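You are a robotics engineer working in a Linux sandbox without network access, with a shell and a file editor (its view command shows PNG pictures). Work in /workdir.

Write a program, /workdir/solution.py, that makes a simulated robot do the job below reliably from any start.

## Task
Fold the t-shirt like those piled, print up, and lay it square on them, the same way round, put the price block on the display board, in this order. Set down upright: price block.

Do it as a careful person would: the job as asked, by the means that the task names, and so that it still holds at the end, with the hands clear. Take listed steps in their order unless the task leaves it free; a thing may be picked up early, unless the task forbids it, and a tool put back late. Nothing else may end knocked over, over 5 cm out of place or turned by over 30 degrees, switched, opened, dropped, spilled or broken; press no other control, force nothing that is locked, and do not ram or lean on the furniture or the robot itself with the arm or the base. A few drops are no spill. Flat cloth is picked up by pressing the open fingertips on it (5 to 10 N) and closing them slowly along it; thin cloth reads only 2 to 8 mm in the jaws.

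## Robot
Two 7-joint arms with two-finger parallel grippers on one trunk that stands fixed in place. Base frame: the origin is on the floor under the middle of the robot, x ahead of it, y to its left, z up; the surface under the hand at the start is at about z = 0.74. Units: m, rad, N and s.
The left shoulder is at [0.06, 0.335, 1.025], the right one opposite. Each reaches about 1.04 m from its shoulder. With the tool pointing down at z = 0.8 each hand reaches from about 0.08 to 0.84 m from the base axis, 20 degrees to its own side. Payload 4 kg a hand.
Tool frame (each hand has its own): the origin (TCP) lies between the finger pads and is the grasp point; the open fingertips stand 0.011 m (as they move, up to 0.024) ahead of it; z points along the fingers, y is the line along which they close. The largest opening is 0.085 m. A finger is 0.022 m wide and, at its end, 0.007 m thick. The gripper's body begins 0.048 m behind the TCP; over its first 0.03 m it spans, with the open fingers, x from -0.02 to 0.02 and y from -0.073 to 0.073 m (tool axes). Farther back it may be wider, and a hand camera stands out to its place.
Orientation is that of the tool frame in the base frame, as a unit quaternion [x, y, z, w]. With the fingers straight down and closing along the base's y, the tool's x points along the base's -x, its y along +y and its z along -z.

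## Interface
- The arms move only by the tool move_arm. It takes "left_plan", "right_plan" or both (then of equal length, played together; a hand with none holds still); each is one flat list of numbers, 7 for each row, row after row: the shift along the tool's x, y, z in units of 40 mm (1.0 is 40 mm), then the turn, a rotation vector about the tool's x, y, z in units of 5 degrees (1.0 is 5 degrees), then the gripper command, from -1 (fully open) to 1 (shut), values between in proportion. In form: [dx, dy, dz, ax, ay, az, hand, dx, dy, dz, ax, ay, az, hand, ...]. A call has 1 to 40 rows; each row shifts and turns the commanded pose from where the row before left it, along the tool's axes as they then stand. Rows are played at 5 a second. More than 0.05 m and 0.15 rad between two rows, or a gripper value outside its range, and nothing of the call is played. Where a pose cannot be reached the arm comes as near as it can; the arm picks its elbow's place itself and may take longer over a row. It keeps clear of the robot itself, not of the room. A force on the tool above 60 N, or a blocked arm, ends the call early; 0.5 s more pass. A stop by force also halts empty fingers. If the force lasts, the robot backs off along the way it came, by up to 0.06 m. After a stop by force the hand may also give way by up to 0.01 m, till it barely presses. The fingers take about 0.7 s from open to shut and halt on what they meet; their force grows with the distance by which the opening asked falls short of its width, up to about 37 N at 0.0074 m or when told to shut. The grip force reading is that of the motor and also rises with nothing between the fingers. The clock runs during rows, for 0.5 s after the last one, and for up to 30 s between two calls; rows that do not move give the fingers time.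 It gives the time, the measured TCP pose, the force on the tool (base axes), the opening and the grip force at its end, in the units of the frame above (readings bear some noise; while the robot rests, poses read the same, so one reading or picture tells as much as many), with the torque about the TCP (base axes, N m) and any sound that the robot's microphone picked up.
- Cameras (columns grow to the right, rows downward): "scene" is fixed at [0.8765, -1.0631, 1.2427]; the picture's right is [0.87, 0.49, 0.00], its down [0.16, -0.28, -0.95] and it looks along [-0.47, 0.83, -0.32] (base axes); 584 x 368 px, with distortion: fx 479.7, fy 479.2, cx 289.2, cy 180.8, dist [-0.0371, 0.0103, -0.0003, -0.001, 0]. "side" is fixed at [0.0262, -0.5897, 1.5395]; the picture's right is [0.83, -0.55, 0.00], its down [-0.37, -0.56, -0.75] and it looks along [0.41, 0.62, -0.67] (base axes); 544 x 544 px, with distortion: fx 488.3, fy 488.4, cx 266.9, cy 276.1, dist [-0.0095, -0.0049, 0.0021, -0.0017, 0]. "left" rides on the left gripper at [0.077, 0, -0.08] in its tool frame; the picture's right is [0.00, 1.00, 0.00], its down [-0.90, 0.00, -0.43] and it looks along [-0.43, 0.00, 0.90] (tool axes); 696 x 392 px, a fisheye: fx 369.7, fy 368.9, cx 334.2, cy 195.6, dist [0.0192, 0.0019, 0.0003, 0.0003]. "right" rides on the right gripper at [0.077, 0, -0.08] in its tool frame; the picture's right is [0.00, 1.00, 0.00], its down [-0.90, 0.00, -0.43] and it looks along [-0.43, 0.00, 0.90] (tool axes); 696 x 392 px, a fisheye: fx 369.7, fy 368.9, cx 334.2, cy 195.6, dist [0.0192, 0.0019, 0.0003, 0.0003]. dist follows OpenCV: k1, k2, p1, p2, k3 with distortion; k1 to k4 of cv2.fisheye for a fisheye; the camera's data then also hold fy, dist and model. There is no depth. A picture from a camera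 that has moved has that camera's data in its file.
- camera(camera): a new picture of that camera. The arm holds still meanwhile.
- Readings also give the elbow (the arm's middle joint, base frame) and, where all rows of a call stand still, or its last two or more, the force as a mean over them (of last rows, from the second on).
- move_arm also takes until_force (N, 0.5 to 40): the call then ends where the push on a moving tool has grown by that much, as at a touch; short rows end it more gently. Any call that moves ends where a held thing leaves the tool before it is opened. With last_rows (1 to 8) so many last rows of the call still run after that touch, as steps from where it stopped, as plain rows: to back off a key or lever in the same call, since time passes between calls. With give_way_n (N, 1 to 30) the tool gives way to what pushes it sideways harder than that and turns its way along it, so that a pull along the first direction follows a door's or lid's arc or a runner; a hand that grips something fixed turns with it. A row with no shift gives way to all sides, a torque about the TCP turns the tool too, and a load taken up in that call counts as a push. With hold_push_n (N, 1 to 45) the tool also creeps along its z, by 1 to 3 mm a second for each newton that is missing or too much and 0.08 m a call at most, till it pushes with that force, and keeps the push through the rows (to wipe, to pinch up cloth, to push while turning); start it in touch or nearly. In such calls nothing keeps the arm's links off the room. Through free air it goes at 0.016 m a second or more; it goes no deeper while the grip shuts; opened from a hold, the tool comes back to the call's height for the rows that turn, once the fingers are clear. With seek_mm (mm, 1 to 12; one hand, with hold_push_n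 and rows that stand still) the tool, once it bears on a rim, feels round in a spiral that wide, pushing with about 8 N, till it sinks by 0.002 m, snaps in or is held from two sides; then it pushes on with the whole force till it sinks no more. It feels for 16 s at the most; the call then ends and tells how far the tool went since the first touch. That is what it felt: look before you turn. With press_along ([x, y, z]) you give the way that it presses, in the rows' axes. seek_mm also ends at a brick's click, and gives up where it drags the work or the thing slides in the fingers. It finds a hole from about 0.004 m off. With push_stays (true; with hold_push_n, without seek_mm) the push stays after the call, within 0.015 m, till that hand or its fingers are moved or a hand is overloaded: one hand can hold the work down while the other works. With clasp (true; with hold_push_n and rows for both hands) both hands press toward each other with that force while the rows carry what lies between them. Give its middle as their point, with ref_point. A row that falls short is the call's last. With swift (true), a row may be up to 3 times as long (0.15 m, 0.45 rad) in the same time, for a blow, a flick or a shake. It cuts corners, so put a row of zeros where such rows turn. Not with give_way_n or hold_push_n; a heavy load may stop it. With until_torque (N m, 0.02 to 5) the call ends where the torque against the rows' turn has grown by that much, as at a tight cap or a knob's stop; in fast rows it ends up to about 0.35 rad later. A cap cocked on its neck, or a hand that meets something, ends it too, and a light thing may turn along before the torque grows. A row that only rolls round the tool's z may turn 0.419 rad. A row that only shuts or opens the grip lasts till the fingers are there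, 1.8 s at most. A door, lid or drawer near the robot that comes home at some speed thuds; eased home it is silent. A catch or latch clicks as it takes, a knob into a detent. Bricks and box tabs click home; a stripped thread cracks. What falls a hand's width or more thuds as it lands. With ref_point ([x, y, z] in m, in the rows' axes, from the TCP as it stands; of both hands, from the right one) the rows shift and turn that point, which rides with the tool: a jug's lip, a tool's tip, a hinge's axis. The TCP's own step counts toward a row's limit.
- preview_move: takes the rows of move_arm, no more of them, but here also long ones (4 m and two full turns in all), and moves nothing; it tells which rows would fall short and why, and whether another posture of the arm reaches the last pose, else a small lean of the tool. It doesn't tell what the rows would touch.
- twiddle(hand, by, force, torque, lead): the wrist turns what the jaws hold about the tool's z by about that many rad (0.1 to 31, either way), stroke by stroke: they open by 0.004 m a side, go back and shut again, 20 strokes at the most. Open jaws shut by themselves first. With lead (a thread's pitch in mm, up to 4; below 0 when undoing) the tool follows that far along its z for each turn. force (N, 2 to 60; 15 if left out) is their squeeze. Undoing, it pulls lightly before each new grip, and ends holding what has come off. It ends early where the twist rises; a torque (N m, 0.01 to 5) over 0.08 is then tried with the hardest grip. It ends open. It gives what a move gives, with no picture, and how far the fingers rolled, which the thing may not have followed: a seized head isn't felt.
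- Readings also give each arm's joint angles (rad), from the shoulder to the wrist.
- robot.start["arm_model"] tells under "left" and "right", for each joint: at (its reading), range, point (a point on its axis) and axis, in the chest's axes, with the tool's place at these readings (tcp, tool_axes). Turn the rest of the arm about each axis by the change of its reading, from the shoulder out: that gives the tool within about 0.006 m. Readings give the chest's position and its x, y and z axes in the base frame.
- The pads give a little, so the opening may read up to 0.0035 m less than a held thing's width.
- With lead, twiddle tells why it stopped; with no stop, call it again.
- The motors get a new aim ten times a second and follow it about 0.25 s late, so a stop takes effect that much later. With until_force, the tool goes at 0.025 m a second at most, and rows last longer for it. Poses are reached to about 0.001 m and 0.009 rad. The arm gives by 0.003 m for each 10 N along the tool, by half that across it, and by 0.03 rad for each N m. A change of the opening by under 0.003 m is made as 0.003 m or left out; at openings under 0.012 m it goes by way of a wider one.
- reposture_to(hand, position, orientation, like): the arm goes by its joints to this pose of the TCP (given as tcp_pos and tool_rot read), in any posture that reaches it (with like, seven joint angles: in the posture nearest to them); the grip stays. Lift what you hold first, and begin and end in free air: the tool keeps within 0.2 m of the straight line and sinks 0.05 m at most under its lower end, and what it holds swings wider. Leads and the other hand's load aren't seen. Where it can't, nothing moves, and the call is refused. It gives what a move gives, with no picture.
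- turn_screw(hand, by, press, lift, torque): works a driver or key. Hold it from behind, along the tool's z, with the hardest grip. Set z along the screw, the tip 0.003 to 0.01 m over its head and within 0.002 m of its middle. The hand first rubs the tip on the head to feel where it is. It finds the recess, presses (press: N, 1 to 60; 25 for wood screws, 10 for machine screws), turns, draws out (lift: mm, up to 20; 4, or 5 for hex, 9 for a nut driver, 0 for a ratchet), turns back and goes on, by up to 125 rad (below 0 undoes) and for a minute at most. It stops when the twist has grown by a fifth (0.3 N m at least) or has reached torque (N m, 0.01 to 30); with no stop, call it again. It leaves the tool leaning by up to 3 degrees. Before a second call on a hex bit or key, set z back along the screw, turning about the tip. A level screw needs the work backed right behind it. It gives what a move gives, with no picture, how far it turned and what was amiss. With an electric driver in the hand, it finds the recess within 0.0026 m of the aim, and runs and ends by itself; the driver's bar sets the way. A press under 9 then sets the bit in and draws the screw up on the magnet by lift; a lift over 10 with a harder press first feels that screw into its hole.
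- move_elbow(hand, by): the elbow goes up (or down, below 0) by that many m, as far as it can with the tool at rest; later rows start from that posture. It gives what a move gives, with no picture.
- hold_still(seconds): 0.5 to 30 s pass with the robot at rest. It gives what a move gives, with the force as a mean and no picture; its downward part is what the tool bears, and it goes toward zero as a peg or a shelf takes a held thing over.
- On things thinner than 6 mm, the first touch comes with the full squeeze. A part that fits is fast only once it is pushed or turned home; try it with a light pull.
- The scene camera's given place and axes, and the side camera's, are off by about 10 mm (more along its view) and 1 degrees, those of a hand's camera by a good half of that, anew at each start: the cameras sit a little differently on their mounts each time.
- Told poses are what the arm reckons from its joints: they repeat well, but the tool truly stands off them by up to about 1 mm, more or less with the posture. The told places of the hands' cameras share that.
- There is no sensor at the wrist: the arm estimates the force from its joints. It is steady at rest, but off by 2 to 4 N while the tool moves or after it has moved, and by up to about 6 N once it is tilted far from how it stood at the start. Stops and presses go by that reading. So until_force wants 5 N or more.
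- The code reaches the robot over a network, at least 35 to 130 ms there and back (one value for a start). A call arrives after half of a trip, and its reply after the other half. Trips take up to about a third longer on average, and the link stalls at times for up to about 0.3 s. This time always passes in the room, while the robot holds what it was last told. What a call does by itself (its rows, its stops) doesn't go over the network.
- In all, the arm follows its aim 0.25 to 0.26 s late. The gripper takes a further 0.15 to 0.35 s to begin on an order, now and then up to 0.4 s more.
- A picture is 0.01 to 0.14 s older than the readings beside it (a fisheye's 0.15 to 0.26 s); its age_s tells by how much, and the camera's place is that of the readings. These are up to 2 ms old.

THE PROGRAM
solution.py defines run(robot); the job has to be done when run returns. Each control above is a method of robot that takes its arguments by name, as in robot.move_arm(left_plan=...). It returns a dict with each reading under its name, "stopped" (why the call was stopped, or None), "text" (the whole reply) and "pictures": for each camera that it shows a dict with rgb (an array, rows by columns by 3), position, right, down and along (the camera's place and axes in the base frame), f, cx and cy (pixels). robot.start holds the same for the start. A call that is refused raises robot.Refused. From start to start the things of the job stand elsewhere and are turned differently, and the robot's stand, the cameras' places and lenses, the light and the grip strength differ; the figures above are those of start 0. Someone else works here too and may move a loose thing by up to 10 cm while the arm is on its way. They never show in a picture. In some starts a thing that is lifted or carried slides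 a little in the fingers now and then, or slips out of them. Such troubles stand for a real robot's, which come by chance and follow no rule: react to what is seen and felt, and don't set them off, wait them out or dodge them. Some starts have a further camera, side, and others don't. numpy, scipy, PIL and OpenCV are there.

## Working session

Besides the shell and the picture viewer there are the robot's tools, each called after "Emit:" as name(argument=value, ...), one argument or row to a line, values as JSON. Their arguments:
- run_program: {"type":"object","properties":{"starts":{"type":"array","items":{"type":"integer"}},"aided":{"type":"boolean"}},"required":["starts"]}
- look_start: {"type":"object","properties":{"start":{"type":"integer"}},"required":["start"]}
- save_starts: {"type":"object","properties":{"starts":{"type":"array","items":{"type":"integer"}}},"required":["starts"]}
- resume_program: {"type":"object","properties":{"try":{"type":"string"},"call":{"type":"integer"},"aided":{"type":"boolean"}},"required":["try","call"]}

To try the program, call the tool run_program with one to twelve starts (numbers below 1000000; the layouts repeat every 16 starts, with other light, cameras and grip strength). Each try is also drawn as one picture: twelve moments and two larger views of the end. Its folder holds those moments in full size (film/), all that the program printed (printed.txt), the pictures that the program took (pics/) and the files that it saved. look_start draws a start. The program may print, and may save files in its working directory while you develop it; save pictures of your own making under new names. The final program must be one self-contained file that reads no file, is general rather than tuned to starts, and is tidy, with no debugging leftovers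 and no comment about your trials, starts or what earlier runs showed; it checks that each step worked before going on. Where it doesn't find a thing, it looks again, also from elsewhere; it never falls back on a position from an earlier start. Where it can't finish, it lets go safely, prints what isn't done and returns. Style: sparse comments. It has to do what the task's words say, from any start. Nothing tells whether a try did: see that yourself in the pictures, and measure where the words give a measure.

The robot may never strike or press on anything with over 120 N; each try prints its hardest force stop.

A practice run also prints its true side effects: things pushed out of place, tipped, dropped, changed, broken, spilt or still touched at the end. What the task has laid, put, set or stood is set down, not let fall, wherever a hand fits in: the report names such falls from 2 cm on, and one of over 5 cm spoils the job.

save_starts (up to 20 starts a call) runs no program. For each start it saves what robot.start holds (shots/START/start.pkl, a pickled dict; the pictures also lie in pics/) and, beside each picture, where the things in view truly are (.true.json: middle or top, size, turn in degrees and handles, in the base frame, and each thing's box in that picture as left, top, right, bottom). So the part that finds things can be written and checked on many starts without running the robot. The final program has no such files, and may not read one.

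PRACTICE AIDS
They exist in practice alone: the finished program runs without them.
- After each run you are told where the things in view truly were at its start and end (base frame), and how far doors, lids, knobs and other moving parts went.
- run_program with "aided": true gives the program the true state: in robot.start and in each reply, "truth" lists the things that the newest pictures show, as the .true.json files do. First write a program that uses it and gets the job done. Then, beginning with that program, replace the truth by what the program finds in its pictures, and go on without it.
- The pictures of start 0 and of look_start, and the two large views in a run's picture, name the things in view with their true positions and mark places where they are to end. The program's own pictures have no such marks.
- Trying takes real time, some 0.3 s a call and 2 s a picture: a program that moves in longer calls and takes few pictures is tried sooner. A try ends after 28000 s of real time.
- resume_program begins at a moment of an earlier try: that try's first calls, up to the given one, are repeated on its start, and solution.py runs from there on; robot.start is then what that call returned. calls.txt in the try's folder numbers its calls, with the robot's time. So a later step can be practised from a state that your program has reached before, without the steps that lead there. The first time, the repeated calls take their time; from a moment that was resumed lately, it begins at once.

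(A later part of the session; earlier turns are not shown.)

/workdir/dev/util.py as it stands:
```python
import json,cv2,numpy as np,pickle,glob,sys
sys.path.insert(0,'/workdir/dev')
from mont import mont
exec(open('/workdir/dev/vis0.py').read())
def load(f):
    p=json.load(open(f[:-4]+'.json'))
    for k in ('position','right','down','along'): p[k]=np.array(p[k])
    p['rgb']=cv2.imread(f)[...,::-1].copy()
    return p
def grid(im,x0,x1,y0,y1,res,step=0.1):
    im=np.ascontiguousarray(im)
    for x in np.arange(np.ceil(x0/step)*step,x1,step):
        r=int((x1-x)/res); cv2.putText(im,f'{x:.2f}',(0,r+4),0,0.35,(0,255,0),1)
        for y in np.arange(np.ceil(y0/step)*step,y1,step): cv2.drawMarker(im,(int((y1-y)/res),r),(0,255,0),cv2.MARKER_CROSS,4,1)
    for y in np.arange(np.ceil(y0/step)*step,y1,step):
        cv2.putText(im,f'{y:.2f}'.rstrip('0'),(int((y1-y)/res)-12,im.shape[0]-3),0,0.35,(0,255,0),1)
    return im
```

Emit:
run_program(
  starts=[0,16,14,7,4,5,8,13,9,11,15,10],
  aided=true,
)

```text
start 0: the program ran to its end; ended at 113 s after 50 calls; force stops 0; side effects: none; picture: runs/007_start0/film.png
truly, at the start (base frame, m): yellow t-shirt middle [0.53, -0.367, 0.772], its own corners (two of the hem, then the upper outer ends) [[0.456, -0.396, 0.741], [0.523, -0.366, 0.741], [0.608, -0.445, 0.741], [0.454, -0.311, 0.741]], the middle of its top edge [0.617, -0.363, 0.745], 20% lying open; price block middle [0.403, 0.467, 0.758], turned -84.0 degrees; display board top [0.376, 0.209, 0.752], turned -74.0 degrees; folded yellow t-shirt middle [0.534, 0.253, 0.783], turned -73.0 degrees; folded yellow t-shirt middle [0.536, 0.256, 0.762], turned -74.0 degrees; display board middle [0.501, 0.245, 0.746], turned -74.0 degrees
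truly, at the end (base frame, m): yellow t-shirt middle [0.719, 0.098, 0.766], its own corners (two of the hem, then the upper outer ends) [[0.701, 0.157, 0.741], [0.667, 0.093, 0.742], [0.71, 0.116, 0.781], [0.747, 0.149, 0.741]], the middle of its top edge [0.76, 0.064, 0.764], 22% lying open; price block middle [0.403, 0.467, 0.758], turned -84.0 degrees; display board top [0.376, 0.209, 0.752], turned -74.0 degrees

start 16: the program ran to its end; ended at 109 s after 48 calls; force stops 1, the hardest at 63 N; side effects: none; picture: runs/007_start16/film.png
truly, at the start (base frame, m): yellow t-shirt middle [0.53, -0.367, 0.772], its own corners (two of the hem, then the upper outer ends) [[0.456, -0.396, 0.741], [0.523, -0.366, 0.741], [0.608, -0.445, 0.741], [0.454, -0.311, 0.741]], the middle of its top edge [0.617, -0.363, 0.745], 20% lying open; price block middle [0.403, 0.467, 0.758], turned -84.0 degrees; display board top [0.376, 0.209, 0.752], turned -74.0 degrees; folded yellow t-shirt middle [0.534, 0.253, 0.783], turned -73.0 degrees; folded yellow t-shirt middle [0.536, 0.256, 0.762], turned -74.0 degrees; display board middle [0.501, 0.245, 0.746], turned -74.0 degrees
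truly, at the end (base frame, m): yellow t-shirt middle [1.038, 0.36, 0.772], its own corners (two of the hem, then the upper outer ends) [[1.025, 0.407, 0.742], [0.998, 0.353, 0.741], [1.009, 0.386, 0.789], [1.073, 0.371, 0.773]], the middle of its top edge [1.076, 0.341, 0.741], 17% lying open; price block middle [0.403, 0.467, 0.758], turned -84.0 degrees; display board top [0.376, 0.209, 0.752], turned -74.0 degrees

start 14: the program ran to its end; ended at 126 s after 56 calls; force stops 2, the hardest at 67 N; side effects: none; picture: runs/007_start14/film.png
truly, at the start (base frame, m): yellow t-shirt middle [0.518, 0.024, 0.772], its own corners (two of the hem, then the upper outer ends) [[0.447, -0.013, 0.741], [0.51, 0.024, 0.741], [0.603, -0.046, 0.741], [0.436, 0.071, 0.741]], the middle of its top edge [0.604, 0.037, 0.745], 20% lying open; price block middle [0.414, 0.911, 0.758], turned -81.0 degrees; display board top [0.381, 0.712, 0.752], turned -105.0 degrees; folded yellow t-shirt middle [0.539, 0.667, 0.783], turned -105.0 degrees; folded yellow t-shirt middle [0.542, 0.669, 0.762], turned -106.0 degrees; display board middle [0.507, 0.678, 0.746], turned -105.0 degrees
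truly, at the end (base frame, m): yellow t-shirt middle [1.05, 0.356, 0.776], its own corners (two of the hem, then the upper outer ends) [[1.098, 0.379, 0.769], [1.088, 0.352, 0.771], [1.056, 0.264, 0.741], [1.045, 0.433, 0.75]], the middle of its top edge [1.073, 0.371, 0.742], 14% lying open; price block middle [0.414, 0.911, 0.758], turned -81.0 degrees; display board top [0.381, 0.712, 0.752], turned -105.0 degrees

start 7: the program ran to its end; ended at 145 s after 58 calls; force stops 1, the hardest at 60 N; side effects: none; picture: runs/007_start7/film.png
truly, at the start (base frame, m): yellow t-shirt middle [0.389, -0.446, 0.772], its own corners (two of the hem, then the upper outer ends) [[0.313, -0.467, 0.741], [0.382, -0.444, 0.741], [0.458, -0.532, 0.741], [0.32, -0.382, 0.741]], the middle of its top edge [0.476, -0.451, 0.745], 21% lying open; price block middle [0.358, 0.454, 0.758], turned -83.0 degrees; display board top [0.311, 0.197, 0.752], turned -93.0 degrees; folded yellow t-shirt middle [0.474, 0.187, 0.783], turned -92.0 degrees; folded yellow t-shirt middle [0.477, 0.19, 0.762], turned -94.0 degrees; display board middle [0.441, 0.191, 0.746], turned -93.0 degrees
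truly, at the end (base frame, m): yellow t-shirt middle [1.007, 0.131, 0.781], its own corners (two of the hem, then the upper outer ends) [[0.944, 0.109, 0.742], [1.003, 0.062, 0.741], [1.021, -0.002, 0.741], [1.018, 0.185, 0.774]], the middle of its top edge [0.977, 0.125, 0.751], 16% lying open; price block middle [0.358, 0.454, 0.758], turned -83.0 degrees; display board top [0.311, 0.197, 0.752], turned -93.0 degrees

start 4: the program ran to its end; ended at 133 s after 50 calls; force stops 0; side effects: none; picture: runs/007_start4/film.png
truly, at the start (base frame, m): yellow t-shirt middle [0.443, -0.579, 0.772], its own corners (two of the hem, then the upper outer ends) [[0.364, -0.569, 0.741], [0.437, -0.575, 0.741], [0.473, -0.685, 0.741], [0.403, -0.493, 0.741]], the middle of its top edge [0.521, -0.617, 0.745], 21% lying open; price block middle [0.411, 0.31, 0.758], turned -92.0 degrees; display board top [0.377, 0.084, 0.752], turned -88.0 degrees; folded yellow t-shirt middle [0.54, 0.087, 0.783], turned -88.0 degrees; display board middle [0.507, 0.088, 0.746], turned -88.0 degrees; folded yellow t-shirt middle [0.543, 0.09, 0.762], turned -89.0 degrees
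truly, at the end (base frame, m): yellow t-shirt middle [1.042, 0.021, 0.773], its own corners (two of the hem, then the upper outer ends) [[1.075, 0.1, 0.742], [1.093, -0.05, 0.731], [1.093, -0.018, 0.713], [0.952, 0.014, 0.749]], the middle of its top edge [1.049, 0.022, 0.741], 16% lying open; price block middle [0.411, 0.31, 0.758], turned -92.0 degrees; display board top [0.377, 0.084, 0.752], turned -88.0 degrees

start 5: the program ran to its end; ended at 142 s after 56 calls; force stops 0; side effects: none; picture: runs/007_start5/film.png
truly, at the start (base frame, m): yellow t-shirt middle [0.505, -0.268, 0.772], its own corners (two of the hem, then the upper outer ends) [[0.426, -0.275, 0.741], [0.498, -0.265, 0.741], [0.557, -0.365, 0.741], [0.448, -0.193, 0.741]], the middle of its top edge [0.589, -0.289, 0.745], 21% lying open; price block middle [0.472, 0.503, 0.758], turned -101.0 degrees; display board top [0.426, 0.291, 0.752], turned -88.0 degrees; folded yellow t-shirt middle [0.589, 0.295, 0.783], turned -87.0 degrees; folded yellow t-shirt middle [0.592, 0.299, 0.762], turned -88.0 degrees; display board middle [0.556, 0.296, 0.746], turned -88.0 degrees
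truly, at the end (base frame, m): yellow t-shirt middle [1.1, 0.254, 0.774], its own corners (two of the hem, then the upper outer ends) [[1.03, 0.335, 0.742], [1.038, 0.275, 0.742], [1.114, 0.235, 0.814], [1.015, 0.349, 0.748]], the middle of its top edge [1.095, 0.229, 0.755], 19% lying open; price block middle [0.472, 0.503, 0.758], turned -101.0 degrees; display board top [0.426, 0.291, 0.752], turned -88.0 degrees

start 8: the program ran to its end; ended at 47 s after 20 calls; force stops 0; side effects: none; picture: runs/007_start8/film.png
truly, at the start (base frame, m): yellow t-shirt middle [0.563, -0.428, 0.772], its own corners (two of the hem, then the upper outer ends) [[0.484, -0.43, 0.741], [0.557, -0.425, 0.741], [0.609, -0.529, 0.741], [0.511, -0.35, 0.741]], the middle of its top edge [0.647, -0.454, 0.745], 20% lying open; price block middle [0.456, 0.411, 0.758], turned -96.0 degrees; display board top [0.423, 0.177, 0.752], turned -83.0 degrees; folded yellow t-shirt middle [0.585, 0.196, 0.783], turned -82.0 degrees; display board middle [0.552, 0.194, 0.746], turned -83.0 degrees; folded yellow t-shirt middle [0.587, 0.2, 0.762], turned -83.0 degrees
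truly, at the end (base frame, m): yellow t-shirt middle [0.474, -0.241, 0.749], its own corners (two of the hem, then the upper outer ends) [[0.698, -0.192, 0.744], [0.537, -0.426, 0.742], [0.45, -0.415, 0.757], [0.479, -0.074, 0.746]], the middle of its top edge [0.333, -0.221, 0.742], 68% lying open; price block middle [0.456, 0.411, 0.758], turned -96.0 degrees; display board top [0.423, 0.177, 0.752], turned -83.0 degrees; folded yellow t-shirt middle [0.585, 0.196, 0.783], turned -82.0 degrees; folded yellow t-shirt middle [0.587, 0.2, 0.762], turned -83.0 degrees; display board middle [0.552, 0.194, 0.746], turned -83.0 degrees

start 13: the program ran to its end; ended at 118 s after 50 calls; force stops 0; side effects: none; picture: runs/007_start13/film.png
truly, at the start (base frame, m): yellow t-shirt middle [0.645, -0.473, 0.772], its own corners (two of the hem, then the upper outer ends) [[0.57, -0.448, 0.741], [0.64, -0.467, 0.741], [0.655, -0.583, 0.741], [0.623, -0.381, 0.741]], the middle of its top edge [0.715, -0.525, 0.745], 20% lying open; price block middle [0.534, 0.4, 0.758], turned -64.0 degrees; display board top [0.452, 0.15, 0.752], turned -85.0 degrees; folded yellow t-shirt middle [0.615, 0.161, 0.783], turned -84.0 degrees; folded yellow t-shirt middle [0.618, 0.165, 0.762], turned -86.0 degrees; display board middle [0.582, 0.161, 0.746], turned -85.0 degrees
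truly, at the end (base frame, m): yellow t-shirt middle [1.01, 0.126, 0.778], its own corners (two of the hem, then the upper outer ends) [[0.909, 0.105, 0.742], [0.953, 0.088, 0.742], [1.012, 0.117, 0.741], [1.002, 0.132, 0.763]], the middle of its top edge [1.05, 0.106, 0.742], 17% lying open; price block middle [0.534, 0.4, 0.758], turned -64.0 degrees; display board top [0.452, 0.15, 0.752], turned -85.0 degrees

start 9: the program ran to its end; ended at 121 s after 50 calls; force stops 0; side effects: none; picture: runs/007_start9/film.png
truly, at the start (base frame, m): yellow t-shirt middle [0.601, -0.461, 0.772], its own corners (two of the hem, then the upper outer ends) [[0.522, -0.471, 0.741], [0.594, -0.458, 0.741], [0.656, -0.556, 0.741], [0.541, -0.388, 0.741]], the middle of its top edge [0.686, -0.479, 0.745], 20% lying open; price block middle [0.585, 0.46, 0.758], turned -72.0 degrees; display board top [0.532, 0.229, 0.752], turned -103.0 degrees; folded yellow t-shirt middle [0.691, 0.191, 0.783], turned -102.0 degrees; display board middle [0.659, 0.2, 0.746], turned -103.0 degrees; folded yellow t-shirt middle [0.694, 0.193, 0.762], turned -103.0 degrees
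truly, at the end (base frame, m): yellow t-shirt middle [1.11, -0.051, 0.768], its own corners (two of the hem, then the upper outer ends) [[1.009, 0.01, 0.741], [1.032, -0.086, 0.744], [1.143, -0.071, 0.764], [1.078, -0.047, 0.77]], the middle of its top edge [1.127, -0.064, 0.741], 22% lying open; price block middle [0.585, 0.46, 0.758], turned -72.0 degrees; display board top [0.532, 0.229, 0.752], turned -103.0 degrees

start 11: the program ran to its end; ended at 140 s after 56 calls; force stops 0; side effects: none; picture: runs/007_start11/film.png
truly, at the start (base frame, m): yellow t-shirt middle [0.592, -0.377, 0.772], its own corners (two of the hem, then the upper outer ends) [[0.514, -0.394, 0.741], [0.584, -0.375, 0.741], [0.655, -0.467, 0.741], [0.526, -0.31, 0.741]], the middle of its top edge [0.678, -0.387, 0.745], 21% lying open; price block middle [0.478, 0.461, 0.758], turned -99.0 degrees; display board top [0.424, 0.271, 0.752], turned -99.0 degrees; folded yellow t-shirt middle [0.585, 0.242, 0.783], turned -99.0 degrees; folded yellow t-shirt middle [0.589, 0.245, 0.762], turned -100.0 degrees; display board middle [0.553, 0.25, 0.746], turned -99.0 degrees
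truly, at the end (base frame, m): yellow t-shirt middle [1.088, 0.03, 0.774], its own corners (two of the hem, then the upper outer ends) [[1.044, 0.071, 0.742], [1.015, -0.027, 0.748], [1.111, 0.012, 0.801], [1.072, 0.123, 0.744]], the middle of its top edge [1.082, 0.043, 0.741], 19% lying open; price block middle [0.478, 0.461, 0.758], turned -99.0 degrees; display board top [0.424, 0.271, 0.752], turned -99.0 degrees

start 15: the program ran to its end; ended at 52 s after 24 calls; force stops 0; side effects: none; picture: runs/007_start15/film.png
truly, at the start (base frame, m): yellow t-shirt middle [0.459, -0.403, 0.772], its own corners (two of the hem, then the upper outer ends) [[0.382, -0.422, 0.741], [0.452, -0.401, 0.741], [0.526, -0.491, 0.741], [0.391, -0.337, 0.741]], the middle of its top edge [0.546, -0.411, 0.745], 21% lying open; price block middle [0.43, 0.504, 0.758], turned -69.0 degrees; display board top [0.366, 0.309, 0.752], turned -93.0 degrees; folded yellow t-shirt middle [0.529, 0.298, 0.783], turned -93.0 degrees; folded yellow t-shirt middle [0.532, 0.301, 0.762], turned -94.0 degrees; display board middle [0.495, 0.302, 0.746], turned -93.0 degrees
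truly, at the end (base frame, m): yellow t-shirt middle [0.471, -0.13, 0.749], its own corners (two of the hem, then the upper outer ends) [[0.698, -0.072, 0.746], [0.562, -0.213, 0.748], [0.397, -0.333, 0.741], [0.468, 0.073, 0.753]], the middle of its top edge [0.333, -0.105, 0.742], 66% lying open; price block middle [0.43, 0.504, 0.758], turned -69.0 degrees; display board top [0.366, 0.309, 0.752], turned -93.0 degrees; folded yellow t-shirt middle [0.529, 0.298, 0.783], turned -93.0 degrees; folded yellow t-shirt middle [0.532, 0.301, 0.762], turned -94.0 degrees; display board middle [0.495, 0.302, 0.746], turned -93.0 degrees

start 10: the program ran to its end; ended at 94 s after 38 calls; force stops 0; side effects: tee board was pushed out of place; picture: runs/007_start10/film.png
truly, at the start (base frame, m): yellow t-shirt middle [0.622, -0.396, 0.772], its own corners (two of the hem, then the upper outer ends) [[0.548, -0.37, 0.741], [0.618, -0.39, 0.741], [0.63, -0.506, 0.741], [0.601, -0.304, 0.741]], the middle of its top edge [0.691, -0.449, 0.745], 20% lying open; price block middle [0.481, 0.453, 0.758], turned -114.0 degrees; display board top [0.411, 0.251, 0.752], turned -99.0 degrees; folded yellow t-shirt middle [0.572, 0.224, 0.783], turned -98.0 degrees; folded yellow t-shirt middle [0.575, 0.226, 0.762], turned -100.0 degrees; display board middle [0.539, 0.231, 0.746], turned -99.0 degrees
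truly, at the end (base frame, m): yellow t-shirt middle [0.558, -0.12, 0.75], its own corners (two of the hem, then the upper outer ends) [[0.792, -0.019, 0.743], [0.661, -0.292, 0.742], [0.44, -0.048, 0.766], [0.487, -0.012, 0.749]], the middle of its top edge [0.394, -0.19, 0.742], 58% lying open; price block middle [0.481, 0.453, 0.758], turned -114.0 degrees; display board top [0.382, 0.3, 0.752], turned -102.0 degrees; folded yellow t-shirt middle [0.538, 0.273, 0.783], turned -105.0 degrees; folded yellow t-shirt middle [0.546, 0.267, 0.762], turned -102.0 degrees; display board middle [0.509, 0.274, 0.746], turned -102.0 degrees
```

```bash
cd /workdir; for s in 0 16 14 7 4 5 8 13 9 11 15 10; do echo "== $s"; grep -E "^(board|flat|.*Error|.*Refused|   !!)" runs/007_start$s/log.txt | cut -c1-170 | sed "s/{'name.*//"; done; python3 dev/tops.py 007 2 200 0.6
```

```text
== 0
board [0.503, 0.244] 16.389 1.0 pile [1.088, 0.453] 12.214 1.0 
flat [0.367, -0.16] -17.73 0.244
   !! 30 ['left hand out of reach, approached as far as the arm can: row 6 (row 6: the arm would meet the other arm; short by 0.013 m and 0.017 rad)'] [1.239, 1.21, -0.26
   !! 43 ['right hand out of reach, approached as far as the arm can: row 27 (row 27: joint 1 at its end (1 is at the shoulder); short by 0.023 m and 0.017 rad)'] [-0.911
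   !! 45 ['right hand out of reach, approached as far as the arm can: row 1 (row 1: joint 1 at its end (1 is at the shoulder); short by 0.022 m and 0.017 rad)'] [-0.911, 
== 16
board [0.498, 0.245] 16.242 1.0 pile [1.091, 0.425] 24.664 1.0 
flat [0.265, -0.127] -11.606 0.461
   !! 36 ["left hand out of reach, approached as far as the arm can: row 3 (row 3: the arm would meet the robot's body; short by 0.011 m and 0.0 rad)", "stopped in row 3 
   !! 42 ['left hand out of reach, approached as far as the arm can: row 39 (row 39: joint 4 at its end (1 is at the shoulder); short by 0.008 m and 0.0 rad)', 'stopped i
   !! 44 ['left hand out of reach, approached as far as the arm can: row 1 (row 1: joint 4 at its end (1 is at the shoulder); short by 0.019 m and 0.035 rad)'] [-0.182, 1
== 14
board [0.506, 0.676] -15.187 1.0 pile [1.366, 0.476] 9.019 1.0 
flat [0.309, 0.242] -19.789 0.728
   !! 41 ['right hand out of reach, approached as far as the arm can: row 7 (row 7: joint 7 at its end (1 is at the shoulder); short by 0.057 m and 0.175 rad)'] [-0.185, 
   !! 42 ['right hand out of reach, approached as far as the arm can: row 1 (row 1: joint 7 at its end (1 is at the shoulder); short by 0.03 m and 0.052 rad)'] [-0.192, 1
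   !! 43 ['right hand out of reach, approached as far as the arm can: row 1 (row 1: joint 7 at its end (1 is at the shoulder); short by 0.036 m and 0.087 rad)'] [-0.272, 
   !! 50 ['left hand out of reach, approached as far as the arm can: row 31 (row 31: joint 4 at its end (1 is at the shoulder); short by 0.006 m and 0.0 rad)', 'stopped i
   !! 52 ['left hand out of reach, approached as far as the arm can: row 1 (row 1: joint 4 at its end (1 is at the shoulder); short by 0.017 m and 0.017 rad)', 'stopped i
   !! 54 ['left hand out of reach, approached as far as the arm can: row 2 (row 2: joint 4 at its end (1 is at the shoulder); short by 0.037 m and 0.157 rad)'] [-0.152, 1
== 7
board [0.44, 0.194] -3.282 1.0 pile [0.978, 0.178] 3.046 1.0 
   !! 10 ['stopped in row 3 (left hand): the force on the tool passed its limit at 60 N (the readings are from after the stop); the commanded pose is now the measured one
flat [0.322, -0.238] 8.569 0.739
   !! 51 ['right hand out of reach, approached as far as the arm can: row 38 (row 38: joint 4 at its end (1 is at the shoulder); short by 0.026 m and 0.0 rad)'] [-1.265, 
   !! 53 ['right hand out of reach, approached as far as the arm can: row 1 (row 1: joint 4 at its end (1 is at the shoulder); short by 0.025 m and 0.0 rad)'] [-1.265, 0.
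== 4
board [0.508, 0.089] 1.482 1.0 pile [1.082, 0.138] -0.888 1.0 
flat [0.354, -0.32] 2.778 0.756
   !! 21 ['right hand out of reach, approached as far as the arm can: row 5 (row 5: joint 1, 6 at its end (1 is at the shoulder); short by 0.033 m and 0.14 rad)'] [0.072,
   !! 22 ['right hand out of reach, approached as far as the arm can: row 1 (row 1: joint 1, 6 at its end (1 is at the shoulder); short by 0.033 m and 0.105 rad)'] [0.072
   !! 23 ['right hand out of reach, approached as far as the arm can: row 3 (row 3: joint 1, 6 at its end (1 is at the shoulder); short by 0.013 m and 0.035 rad)'] [0.072
   !! 27 ['right hand out of reach, approached as far as the arm can: row 4 (row 4: joint 1 at its end (1 is at the shoulder); short by 0.009 m and 0.017 rad)'] [0.094, 0
   !! 33 ['right hand out of reach, approached as far as the arm can: row 5 (row 5: joint 1 at its end (1 is at the shoulder); short by 0.009 m and 0.035 rad)'] [0.339, 1
   !! 34 ['right hand out of reach, approached as far as the arm can: row 1 (row 1: joint 1 at its end (1 is at the shoulder); short by 0.038 m and 0.087 rad)'] [0.347, 1
   !! 35 ['right hand out of reach, approached as far as the arm can: row 1 (row 1: joint 1 at its end (1 is at the shoulder); short by 0.032 m and 0.07 rad)'] [0.168, 1.
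   !! 43 ['right hand out of reach, approached as far as the arm can: row 33 (row 33: joint 4 at its end (1 is at the shoulder); short by 0.004 m and 0.0 rad)'] [-1.227, 
   !! 45 ['right hand out of reach, approached as far as the arm can: row 1 (row 1: joint 4 at its end (1 is at the shoulder); short by 0.029 m and 0.0 rad)'] [-1.227, 0.
   !! 47 ['right hand out of reach, approached as far as the arm can: row 11 (row 11: joint 1 at its end (1 is at the shoulder); short by 0.077 m and 0.192 rad)'] [-1.227
== 5
board [0.556, 0.297] 2.527 1.0 pile [1.241, 0.35] 14.087 1.0 
flat [0.345, -0.093] -0.493 0.789
   !! 50 ['left hand out of reach, approached as far as the arm can: row 34 (row 34: joint 4 at its end (1 is at the shoulder); short by 0.01 m and 0.0 rad)'] [-0.019, 1.
   !! 52 ['left hand out of reach, approached as far as the arm can: row 1 (row 1: joint 4 at its end (1 is at the shoulder); short by 0.028 m and 0.0 rad)'] [-0.019, 1.4
   !! 54 ['left hand out of reach, approached as far as the arm can: row 2 (row 2: joint 4 at its end (1 is at the shoulder); short by 0.006 m and 0.035 rad)'] [0.014, 1.
== 8
board [0.55, 0.193] 7.483 1.0 pile [1.187, 0.298] 18.658 1.0 
flat [0.029, -0.254] -47.16 0.9
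ValueError: zero-size array to reduction operation maximum which has no identity
== 13
board [0.58, 0.162] 4.764 1.0 pile [1.235, 0.232] 32.006 1.0 
flat [0.4, -0.249] 2.256 0.844
   !! 43 ['right hand out of reach, approached as far as the arm can: row 35 (row 35: joint 4 at its end (1 is at the shoulder); short by 0.004 m and 0.0 rad)'] [-1.382, 
   !! 45 ['right hand out of reach, approached as far as the arm can: row 1 (row 1: joint 4 at its end (1 is at the shoulder); short by 0.03 m and 0.017 rad)'] [-1.381, 0
   !! 48 ['left hand out of reach, approached as far as the arm can: row 10 (row 10: joint 4 at its end (1 is at the shoulder); short by 0.02 m and 0.052 rad)'] [0.07, 1.
== 9
board [0.659, 0.201] -12.703 1.0 pile [1.397, 0.087] -8.19 1.0 
   !! 18 ["left hand out of reach, approached as far as the arm can: row 5 (row 5: the arm would meet the robot's body; short by 0.035 m and 0.0 rad)"] [1.682, 1.07, 0.86
flat [0.463, -0.229] 2.897 0.833
   !! 43 ['right hand out of reach, approached as far as the arm can: row 30 (row 30: joint 4 at its end (1 is at the shoulder); short by 0.006 m and 0.0 rad)'] [-1.302, 
   !! 45 ['right hand out of reach, approached as far as the arm can: row 1 (row 1: joint 4 at its end (1 is at the shoulder); short by 0.029 m and 0.0 rad)'] [-1.302, 0.
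   !! 48 ['left hand out of reach, approached as far as the arm can: row 10 (row 10: joint 4 at its end (1 is at the shoulder); short by 0.039 m and 0.052 rad)'] [0.143, 
== 11
board [0.551, 0.251] -9.519 1.0 pile [1.197, 0.113] 8.325 1.0 
flat [0.338, -0.124] -16.066 0.639
   !! 50 ['left hand out of reach, approached as far as the arm can: row 33 (row 33: joint 4 at its end (1 is at the shoulder); short by 0.031 m and 0.017 rad)'] [0.19, 1
   !! 52 ['left hand out of reach, approached as far as the arm can: row 1 (row 1: joint 4 at its end (1 is at the shoulder); short by 0.029 m and 0.017 rad)'] [0.194, 1.
   !! 54 ['left hand out of reach, approached as far as the arm can: row 3 (row 3: joint 4 at its end (1 is at the shoulder); short by 0.027 m and 0.192 rad)'] [0.239, 1.
== 15
board [0.495, 0.301] -3.673 1.0 pile [1.129, 0.31] -9.806 1.0 
flat [0.071, -0.339] -12.563 0.411
ValueError: zero-size array to reduction operation maximum which has no identity
== 10
board [0.539, 0.232] -9.16 1.0 pile [1.18, 0.192] -21.216 1.0 
flat [0.872, -0.217] -47.364 0.944
   !! 27 ['left hand out of reach, approached as far as the arm can: row 10 (row 10: joint 4 at its end (1 is at the shoulder); short by 0.01 m and 0.052 rad)'] [0.463, 1
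   !! 28 ['left hand out of reach, approached as far as the arm can: row 1 (row 1: joint 4 at its end (1 is at the shoulder); short by 0.04 m and 0.052 rad)'] [0.464, 1.6
   !! 29 ['left hand out of reach, approached as far as the arm can: row 1 (row 1: joint 4 at its end (1 is at the shoulder); short by 0.044 m and 0.07 rad)'] [0.464, 1.6
IndexError: list index out of range
```

View /tmp/m1.jpg

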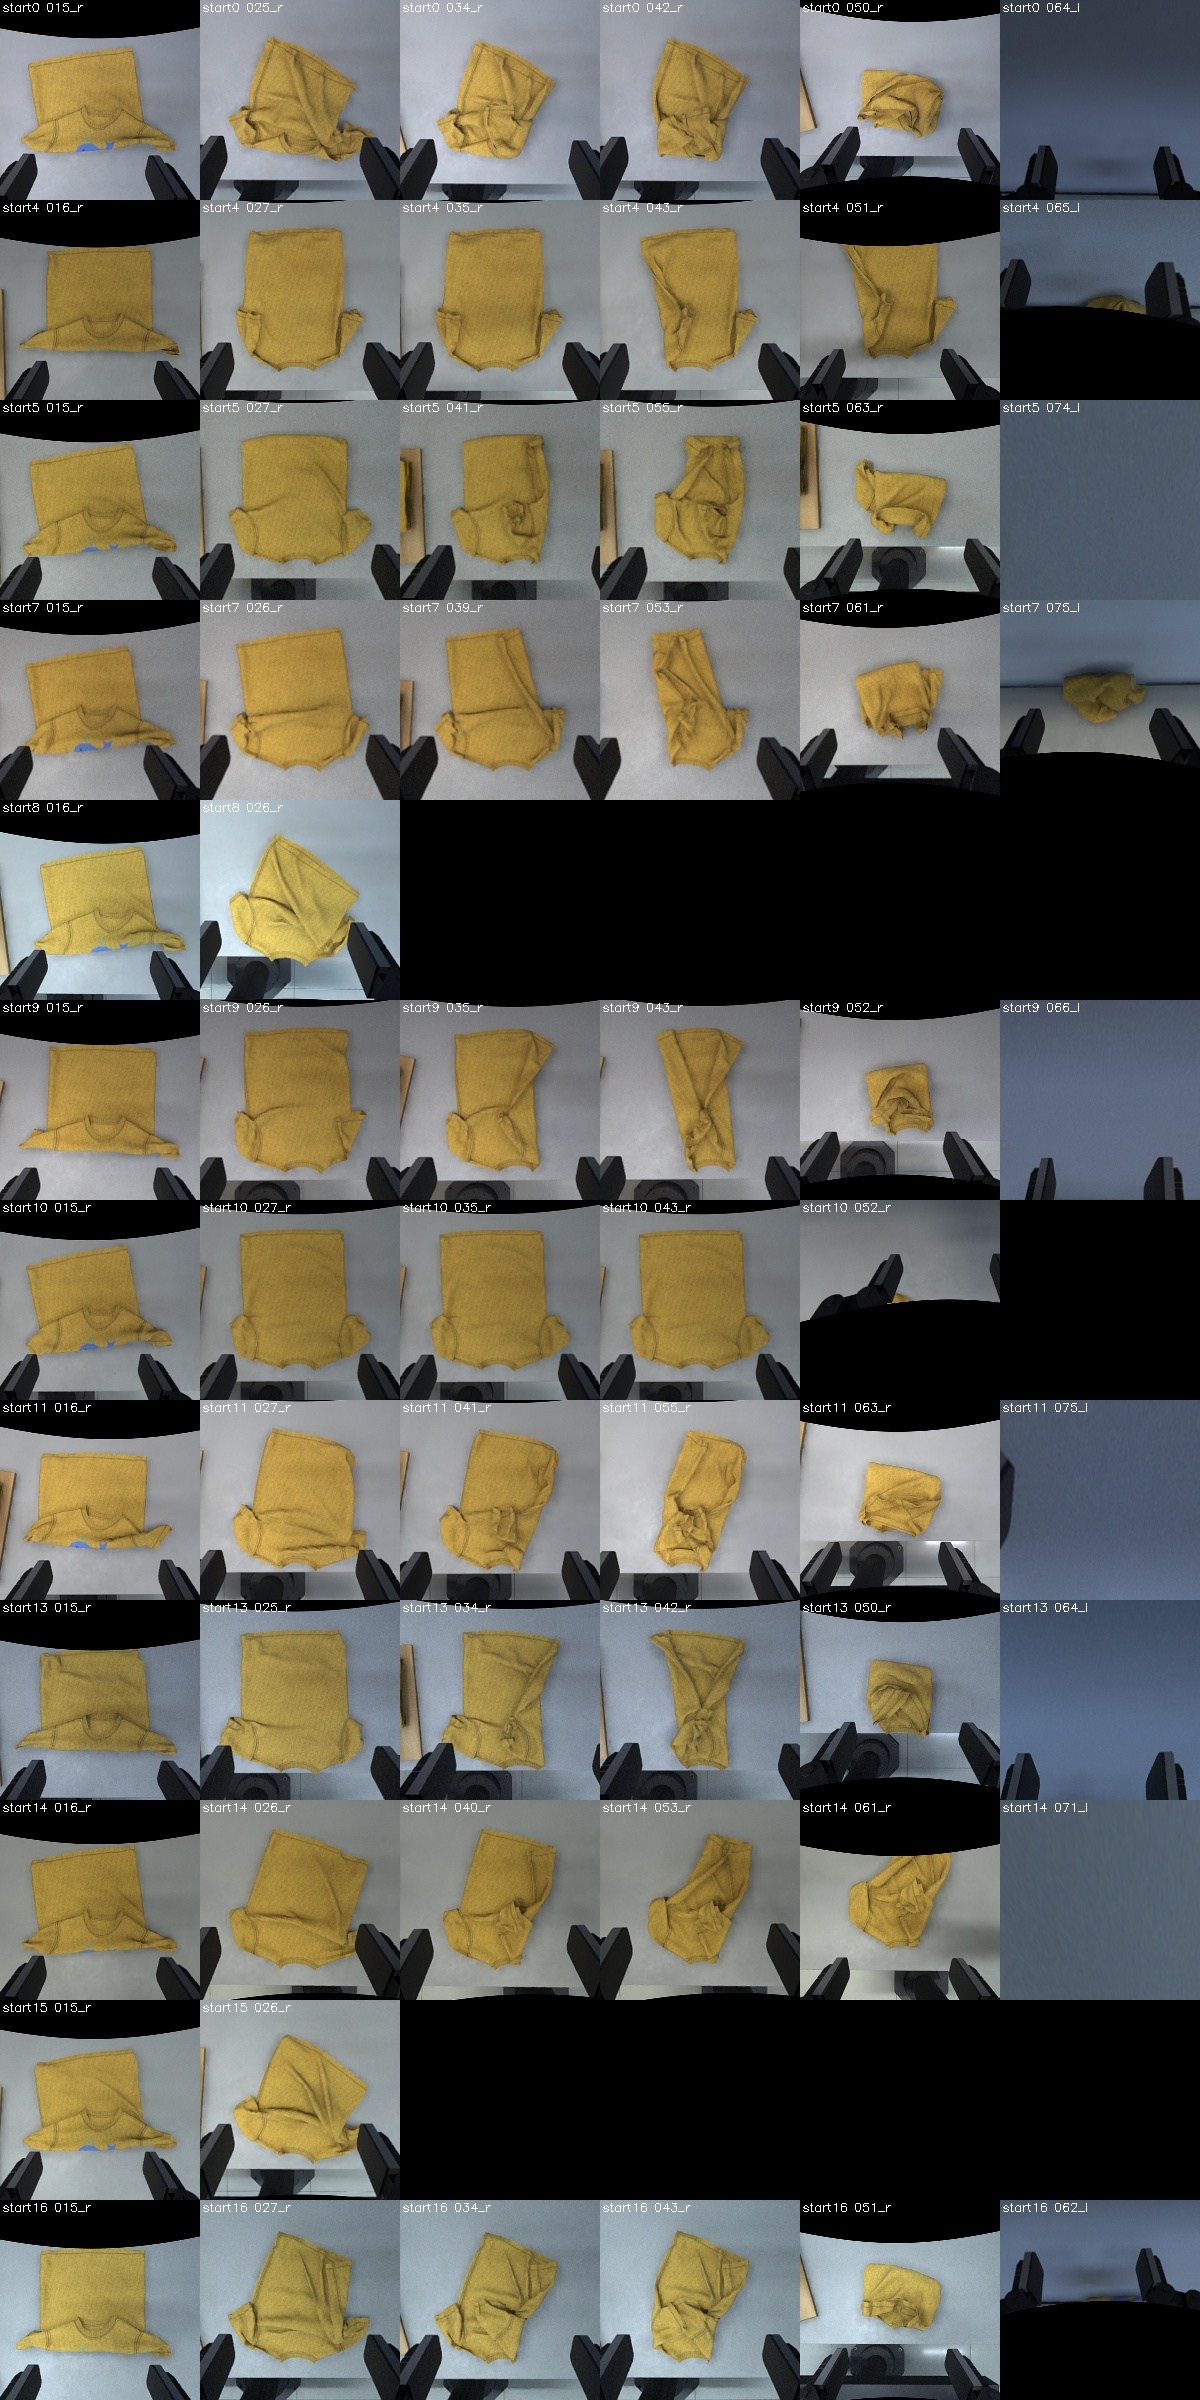

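```bash
cd /workdir; f(){ grep -E "^   !! $2 " runs/007_start$1/log.txt | sed -E 's/out of reach, approached as far as the arm can//; s/\(1 is at the shoulder\)//' | cut -c1-330; }; f 4 21; f 4 33; f 4 47; f 14 41; f 7 10; f 9 18; f 16 36; f 0 30; grep -E "^(hang|laid)" runs/007_start4/log.txt | cut -c1-250; grep -E "^laid" runs/007_start7/log.txt | head -1 | cut -c1-250;  grep -E "^(hang|laid)" runs/007_start9/log.txt | cut -c1-250; for s in 0 16 14 7 4 5 8 13 9 11 15 10; do echo $s $(grep ^pinch runs/007_start$s/log.txt | sed -n 3p | grep -oE "w=[0-9.]+|e=\[[^]]*\]"); done
```

```text
   !! 21 ['right hand : row 5 (row 5: joint 1, 6 at its end ; short by 0.033 m and 0.14 rad)'] [0.072, 0.386, -0.295, 1.611, -0.061, 1.101, -0.316] [-3.06, -1.08, -1.569, 1.501, -1.251, 2.051, 2.601]
   !! 33 ['right hand : row 5 (row 5: joint 1 at its end ; short by 0.009 m and 0.035 rad)'] [0.339, 1.028, -0.293, 0.899, -0.265, 0.855, 0.784] [-3.061, -1.255, -1.55, 0.986, -1.749, 1.941, 1.874]
   !! 47 ['right hand : row 11 (row 11: joint 1 at its end ; short by 0.077 m and 0.192 rad)'] [-1.227, 0.295, -1.073, 1.449, 0.257, 1.552, 0.171] [-3.058, -1.161, -1.515, 1.321, -1.834, 1.974, 1.756]
   !! 41 ['right hand : row 7 (row 7: joint 7 at its end ; short by 0.057 m and 0.175 rad)'] [-0.185, 1.316, -1.077, 0.557, 0.497, 1.497, 1.541] [0.031, 1.398, -1.758, 1.073, -1.618, -1.33, 3.067]
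   !! 10 ['stopped in row 3 (left hand): the force on the tool passed its limit at 60 N (the readings are from after the stop); the commanded pose is now the measured one'] [-0.3, 1.168, -1.054, 1.751, 0.796, 0.471, 0.126] [-0.813, 0.97, -0.431, 1.534, -0.216, 1.004, 1.702]
   !! 18 ["left hand : row 5 (row 5: the arm would meet the robot's body; short by 0.035 m and 0.0 rad)"] [1.682, 1.07, 0.86, 2.033, -3.007, 0.272, 3.026] [-0.913, 0.654, -0.712, 2.368, -0.028, -0.077, 1.803]
   !! 36 ["left hand : row 3 (row 3: the arm would meet the robot's body; short by 0.011 m and 0.0 rad)", "stopped in row 3 (left hand): the arm was blocked (arm near the robot's body); the commanded pose is now the measured one"] [1.635, 0.881, 0.602, 2.299, -0.309, -0.518, -0.841] [1.229, 0.604, 0.745, 2.428, -0.778, 0.141, -0
   !! 30 ['left hand : row 6 (row 6: the arm would meet the other arm; short by 0.013 m and 0.017 rad)'] [1.239, 1.21, -0.264, 0.63, 0.803, 1.597, -0.803] [-0.304, 0.789, 0.97, 1.141, -0.7, 1.658, 1.15]
laid t=24 real=249 | l at=[0.51, -0.095, 0.015] e=[0.0, 0.4, 0.1] w=3.6 F=[0.7, -0.5, 0.7] el=1.26 o=[0, -35, -60] | r at=[0.51, -0.525, 0.015] e=[-0.4, -0.1, 0.2] w=2.3 F=[0.0, -1.3, 1.0] el=1.22 o=[0, 35, 60]
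hang t=46 real=438 | l at=[0.81, -0.2, 0.41] e=[0.0, -0.6, 0.9] w=2.9 F=[1.4, 0.5, -0.2] el=1.26 o=[41, -45, -80] | r at=[0.81, -0.42, 0.41] e=[-0.6, 0.3, -0.0] w=3.1 F=[-0.8, 1.1, 0.4] el=1.32 o=[35, 11, 80]
laid t=56 real=556 | l at=[0.402, -0.2, 0.006] e=[1.2, 0.0, 0.4] w=2.9 F=[-0.6, 3.0, 2.1] el=1.26 o=[45, -15, -80] | r at=[0.402, -0.42, 0.006] e=[-0.2, -0.9, 0.2] w=3.1 F=[-0.6, 1.5, -0.2] el=1.30 o=[25, 20, 80]
laid t=23 real=290 | l at=[0.51, 0.005, 0.015] e=[2.4, -2.7, 0.1] w=4.5 F=[1.5, -4.4, -0.7] el=1.19 o=[0, -35, -60] | r at=[0.51, -0.425, 0.015] e=[1.4, 4.0, 1.2] w=2.8 F=[0.8, 4.2, 1.5] el=1.26 o=[0, 35, 60]
laid t=22 real=268 | l at=[0.613, -0.014, 0.015] e=[0.7, -0.5, 0.0] w=3.6 F=[0.5, -3.4, 0.2] el=1.24 o=[0, -35, -60] | r at=[0.613, -0.444, 0.015] e=[-0.8, -0.5, -0.3] w=2.9 F=[-1.3, -0.6, 2.0] el=1.20 o=[0, 35, 60]
hang t=36 real=395 | l at=[0.913, -0.108, 0.41] e=[0.4, 0.4, 0.4] w=2.5 F=[0.9, -2.6, 2.3] el=1.25 o=[54, -43, -80] | r at=[0.913, -0.349, 0.41] e=[0.3, -1.1, -0.5] w=2.5 F=[-1.9, -0.3, 3.0] el=1.31 o=[48, 14, 80]
laid t=41 real=479 | l at=[0.51, -0.108, 0.006] e=[0.8, -0.2, 0.7] w=2.5 F=[-0.3, -0.3, 0.5] el=1.12 o=[45, -15, -80] | r at=[0.51, -0.349, 0.006] e=[-0.1, -0.3, -0.8] w=2.5 F=[-0.2, 0.3, 2.4] el=1.29 o=[33, 15, 80]
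0 e=[0.0, -0.3, 0.5] w=2.8 e=[-0.8, 0.1, 0.5] w=3.2
16 e=[-0.3, -0.3, 1.2] w=3.2 e=[-0.2, 0.1, 0.5] w=3.6
14 e=[-0.3, 0.1, 0.6] w=2.9 e=[-0.5, 0.2, 0.6] w=3.6
7 e=[-1.1, -0.6, 0.4] w=3.1 e=[-0.9, -0.1, -0.0] w=2.8
4 e=[1.5, -0.2, 0.4] w=2.9 e=[0.1, 0.5, 1.0] w=3.1
5 e=[0.4, -0.4, -0.2] w=2.3 e=[0.2, -0.3, -0.1] w=2.3
8 e=[0.0, -0.4, 0.3] w=2.4 e=[-0.3, 1.0, -0.1] w=3.6
13 e=[0.1, -0.3, 0.8] w=2.0 e=[-0.0, -0.5, 0.5] w=2.4
9 e=[0.5, -0.6, 0.4] w=2.5 e=[-0.0, -0.5, 0.3] w=2.5
11 e=[-0.6, -0.5, 0.6] w=2.6 e=[0.7, 0.7, 2.4] w=2.9
15 e=[0.0, 0.6, 0.7] w=2.3 e=[-0.4, -0.5, -0.1] w=3.2
10 e=[0.6, -0.5, 0.2] w=2.0 e=[-0.1, 0.2, -0.0] w=2.0
```

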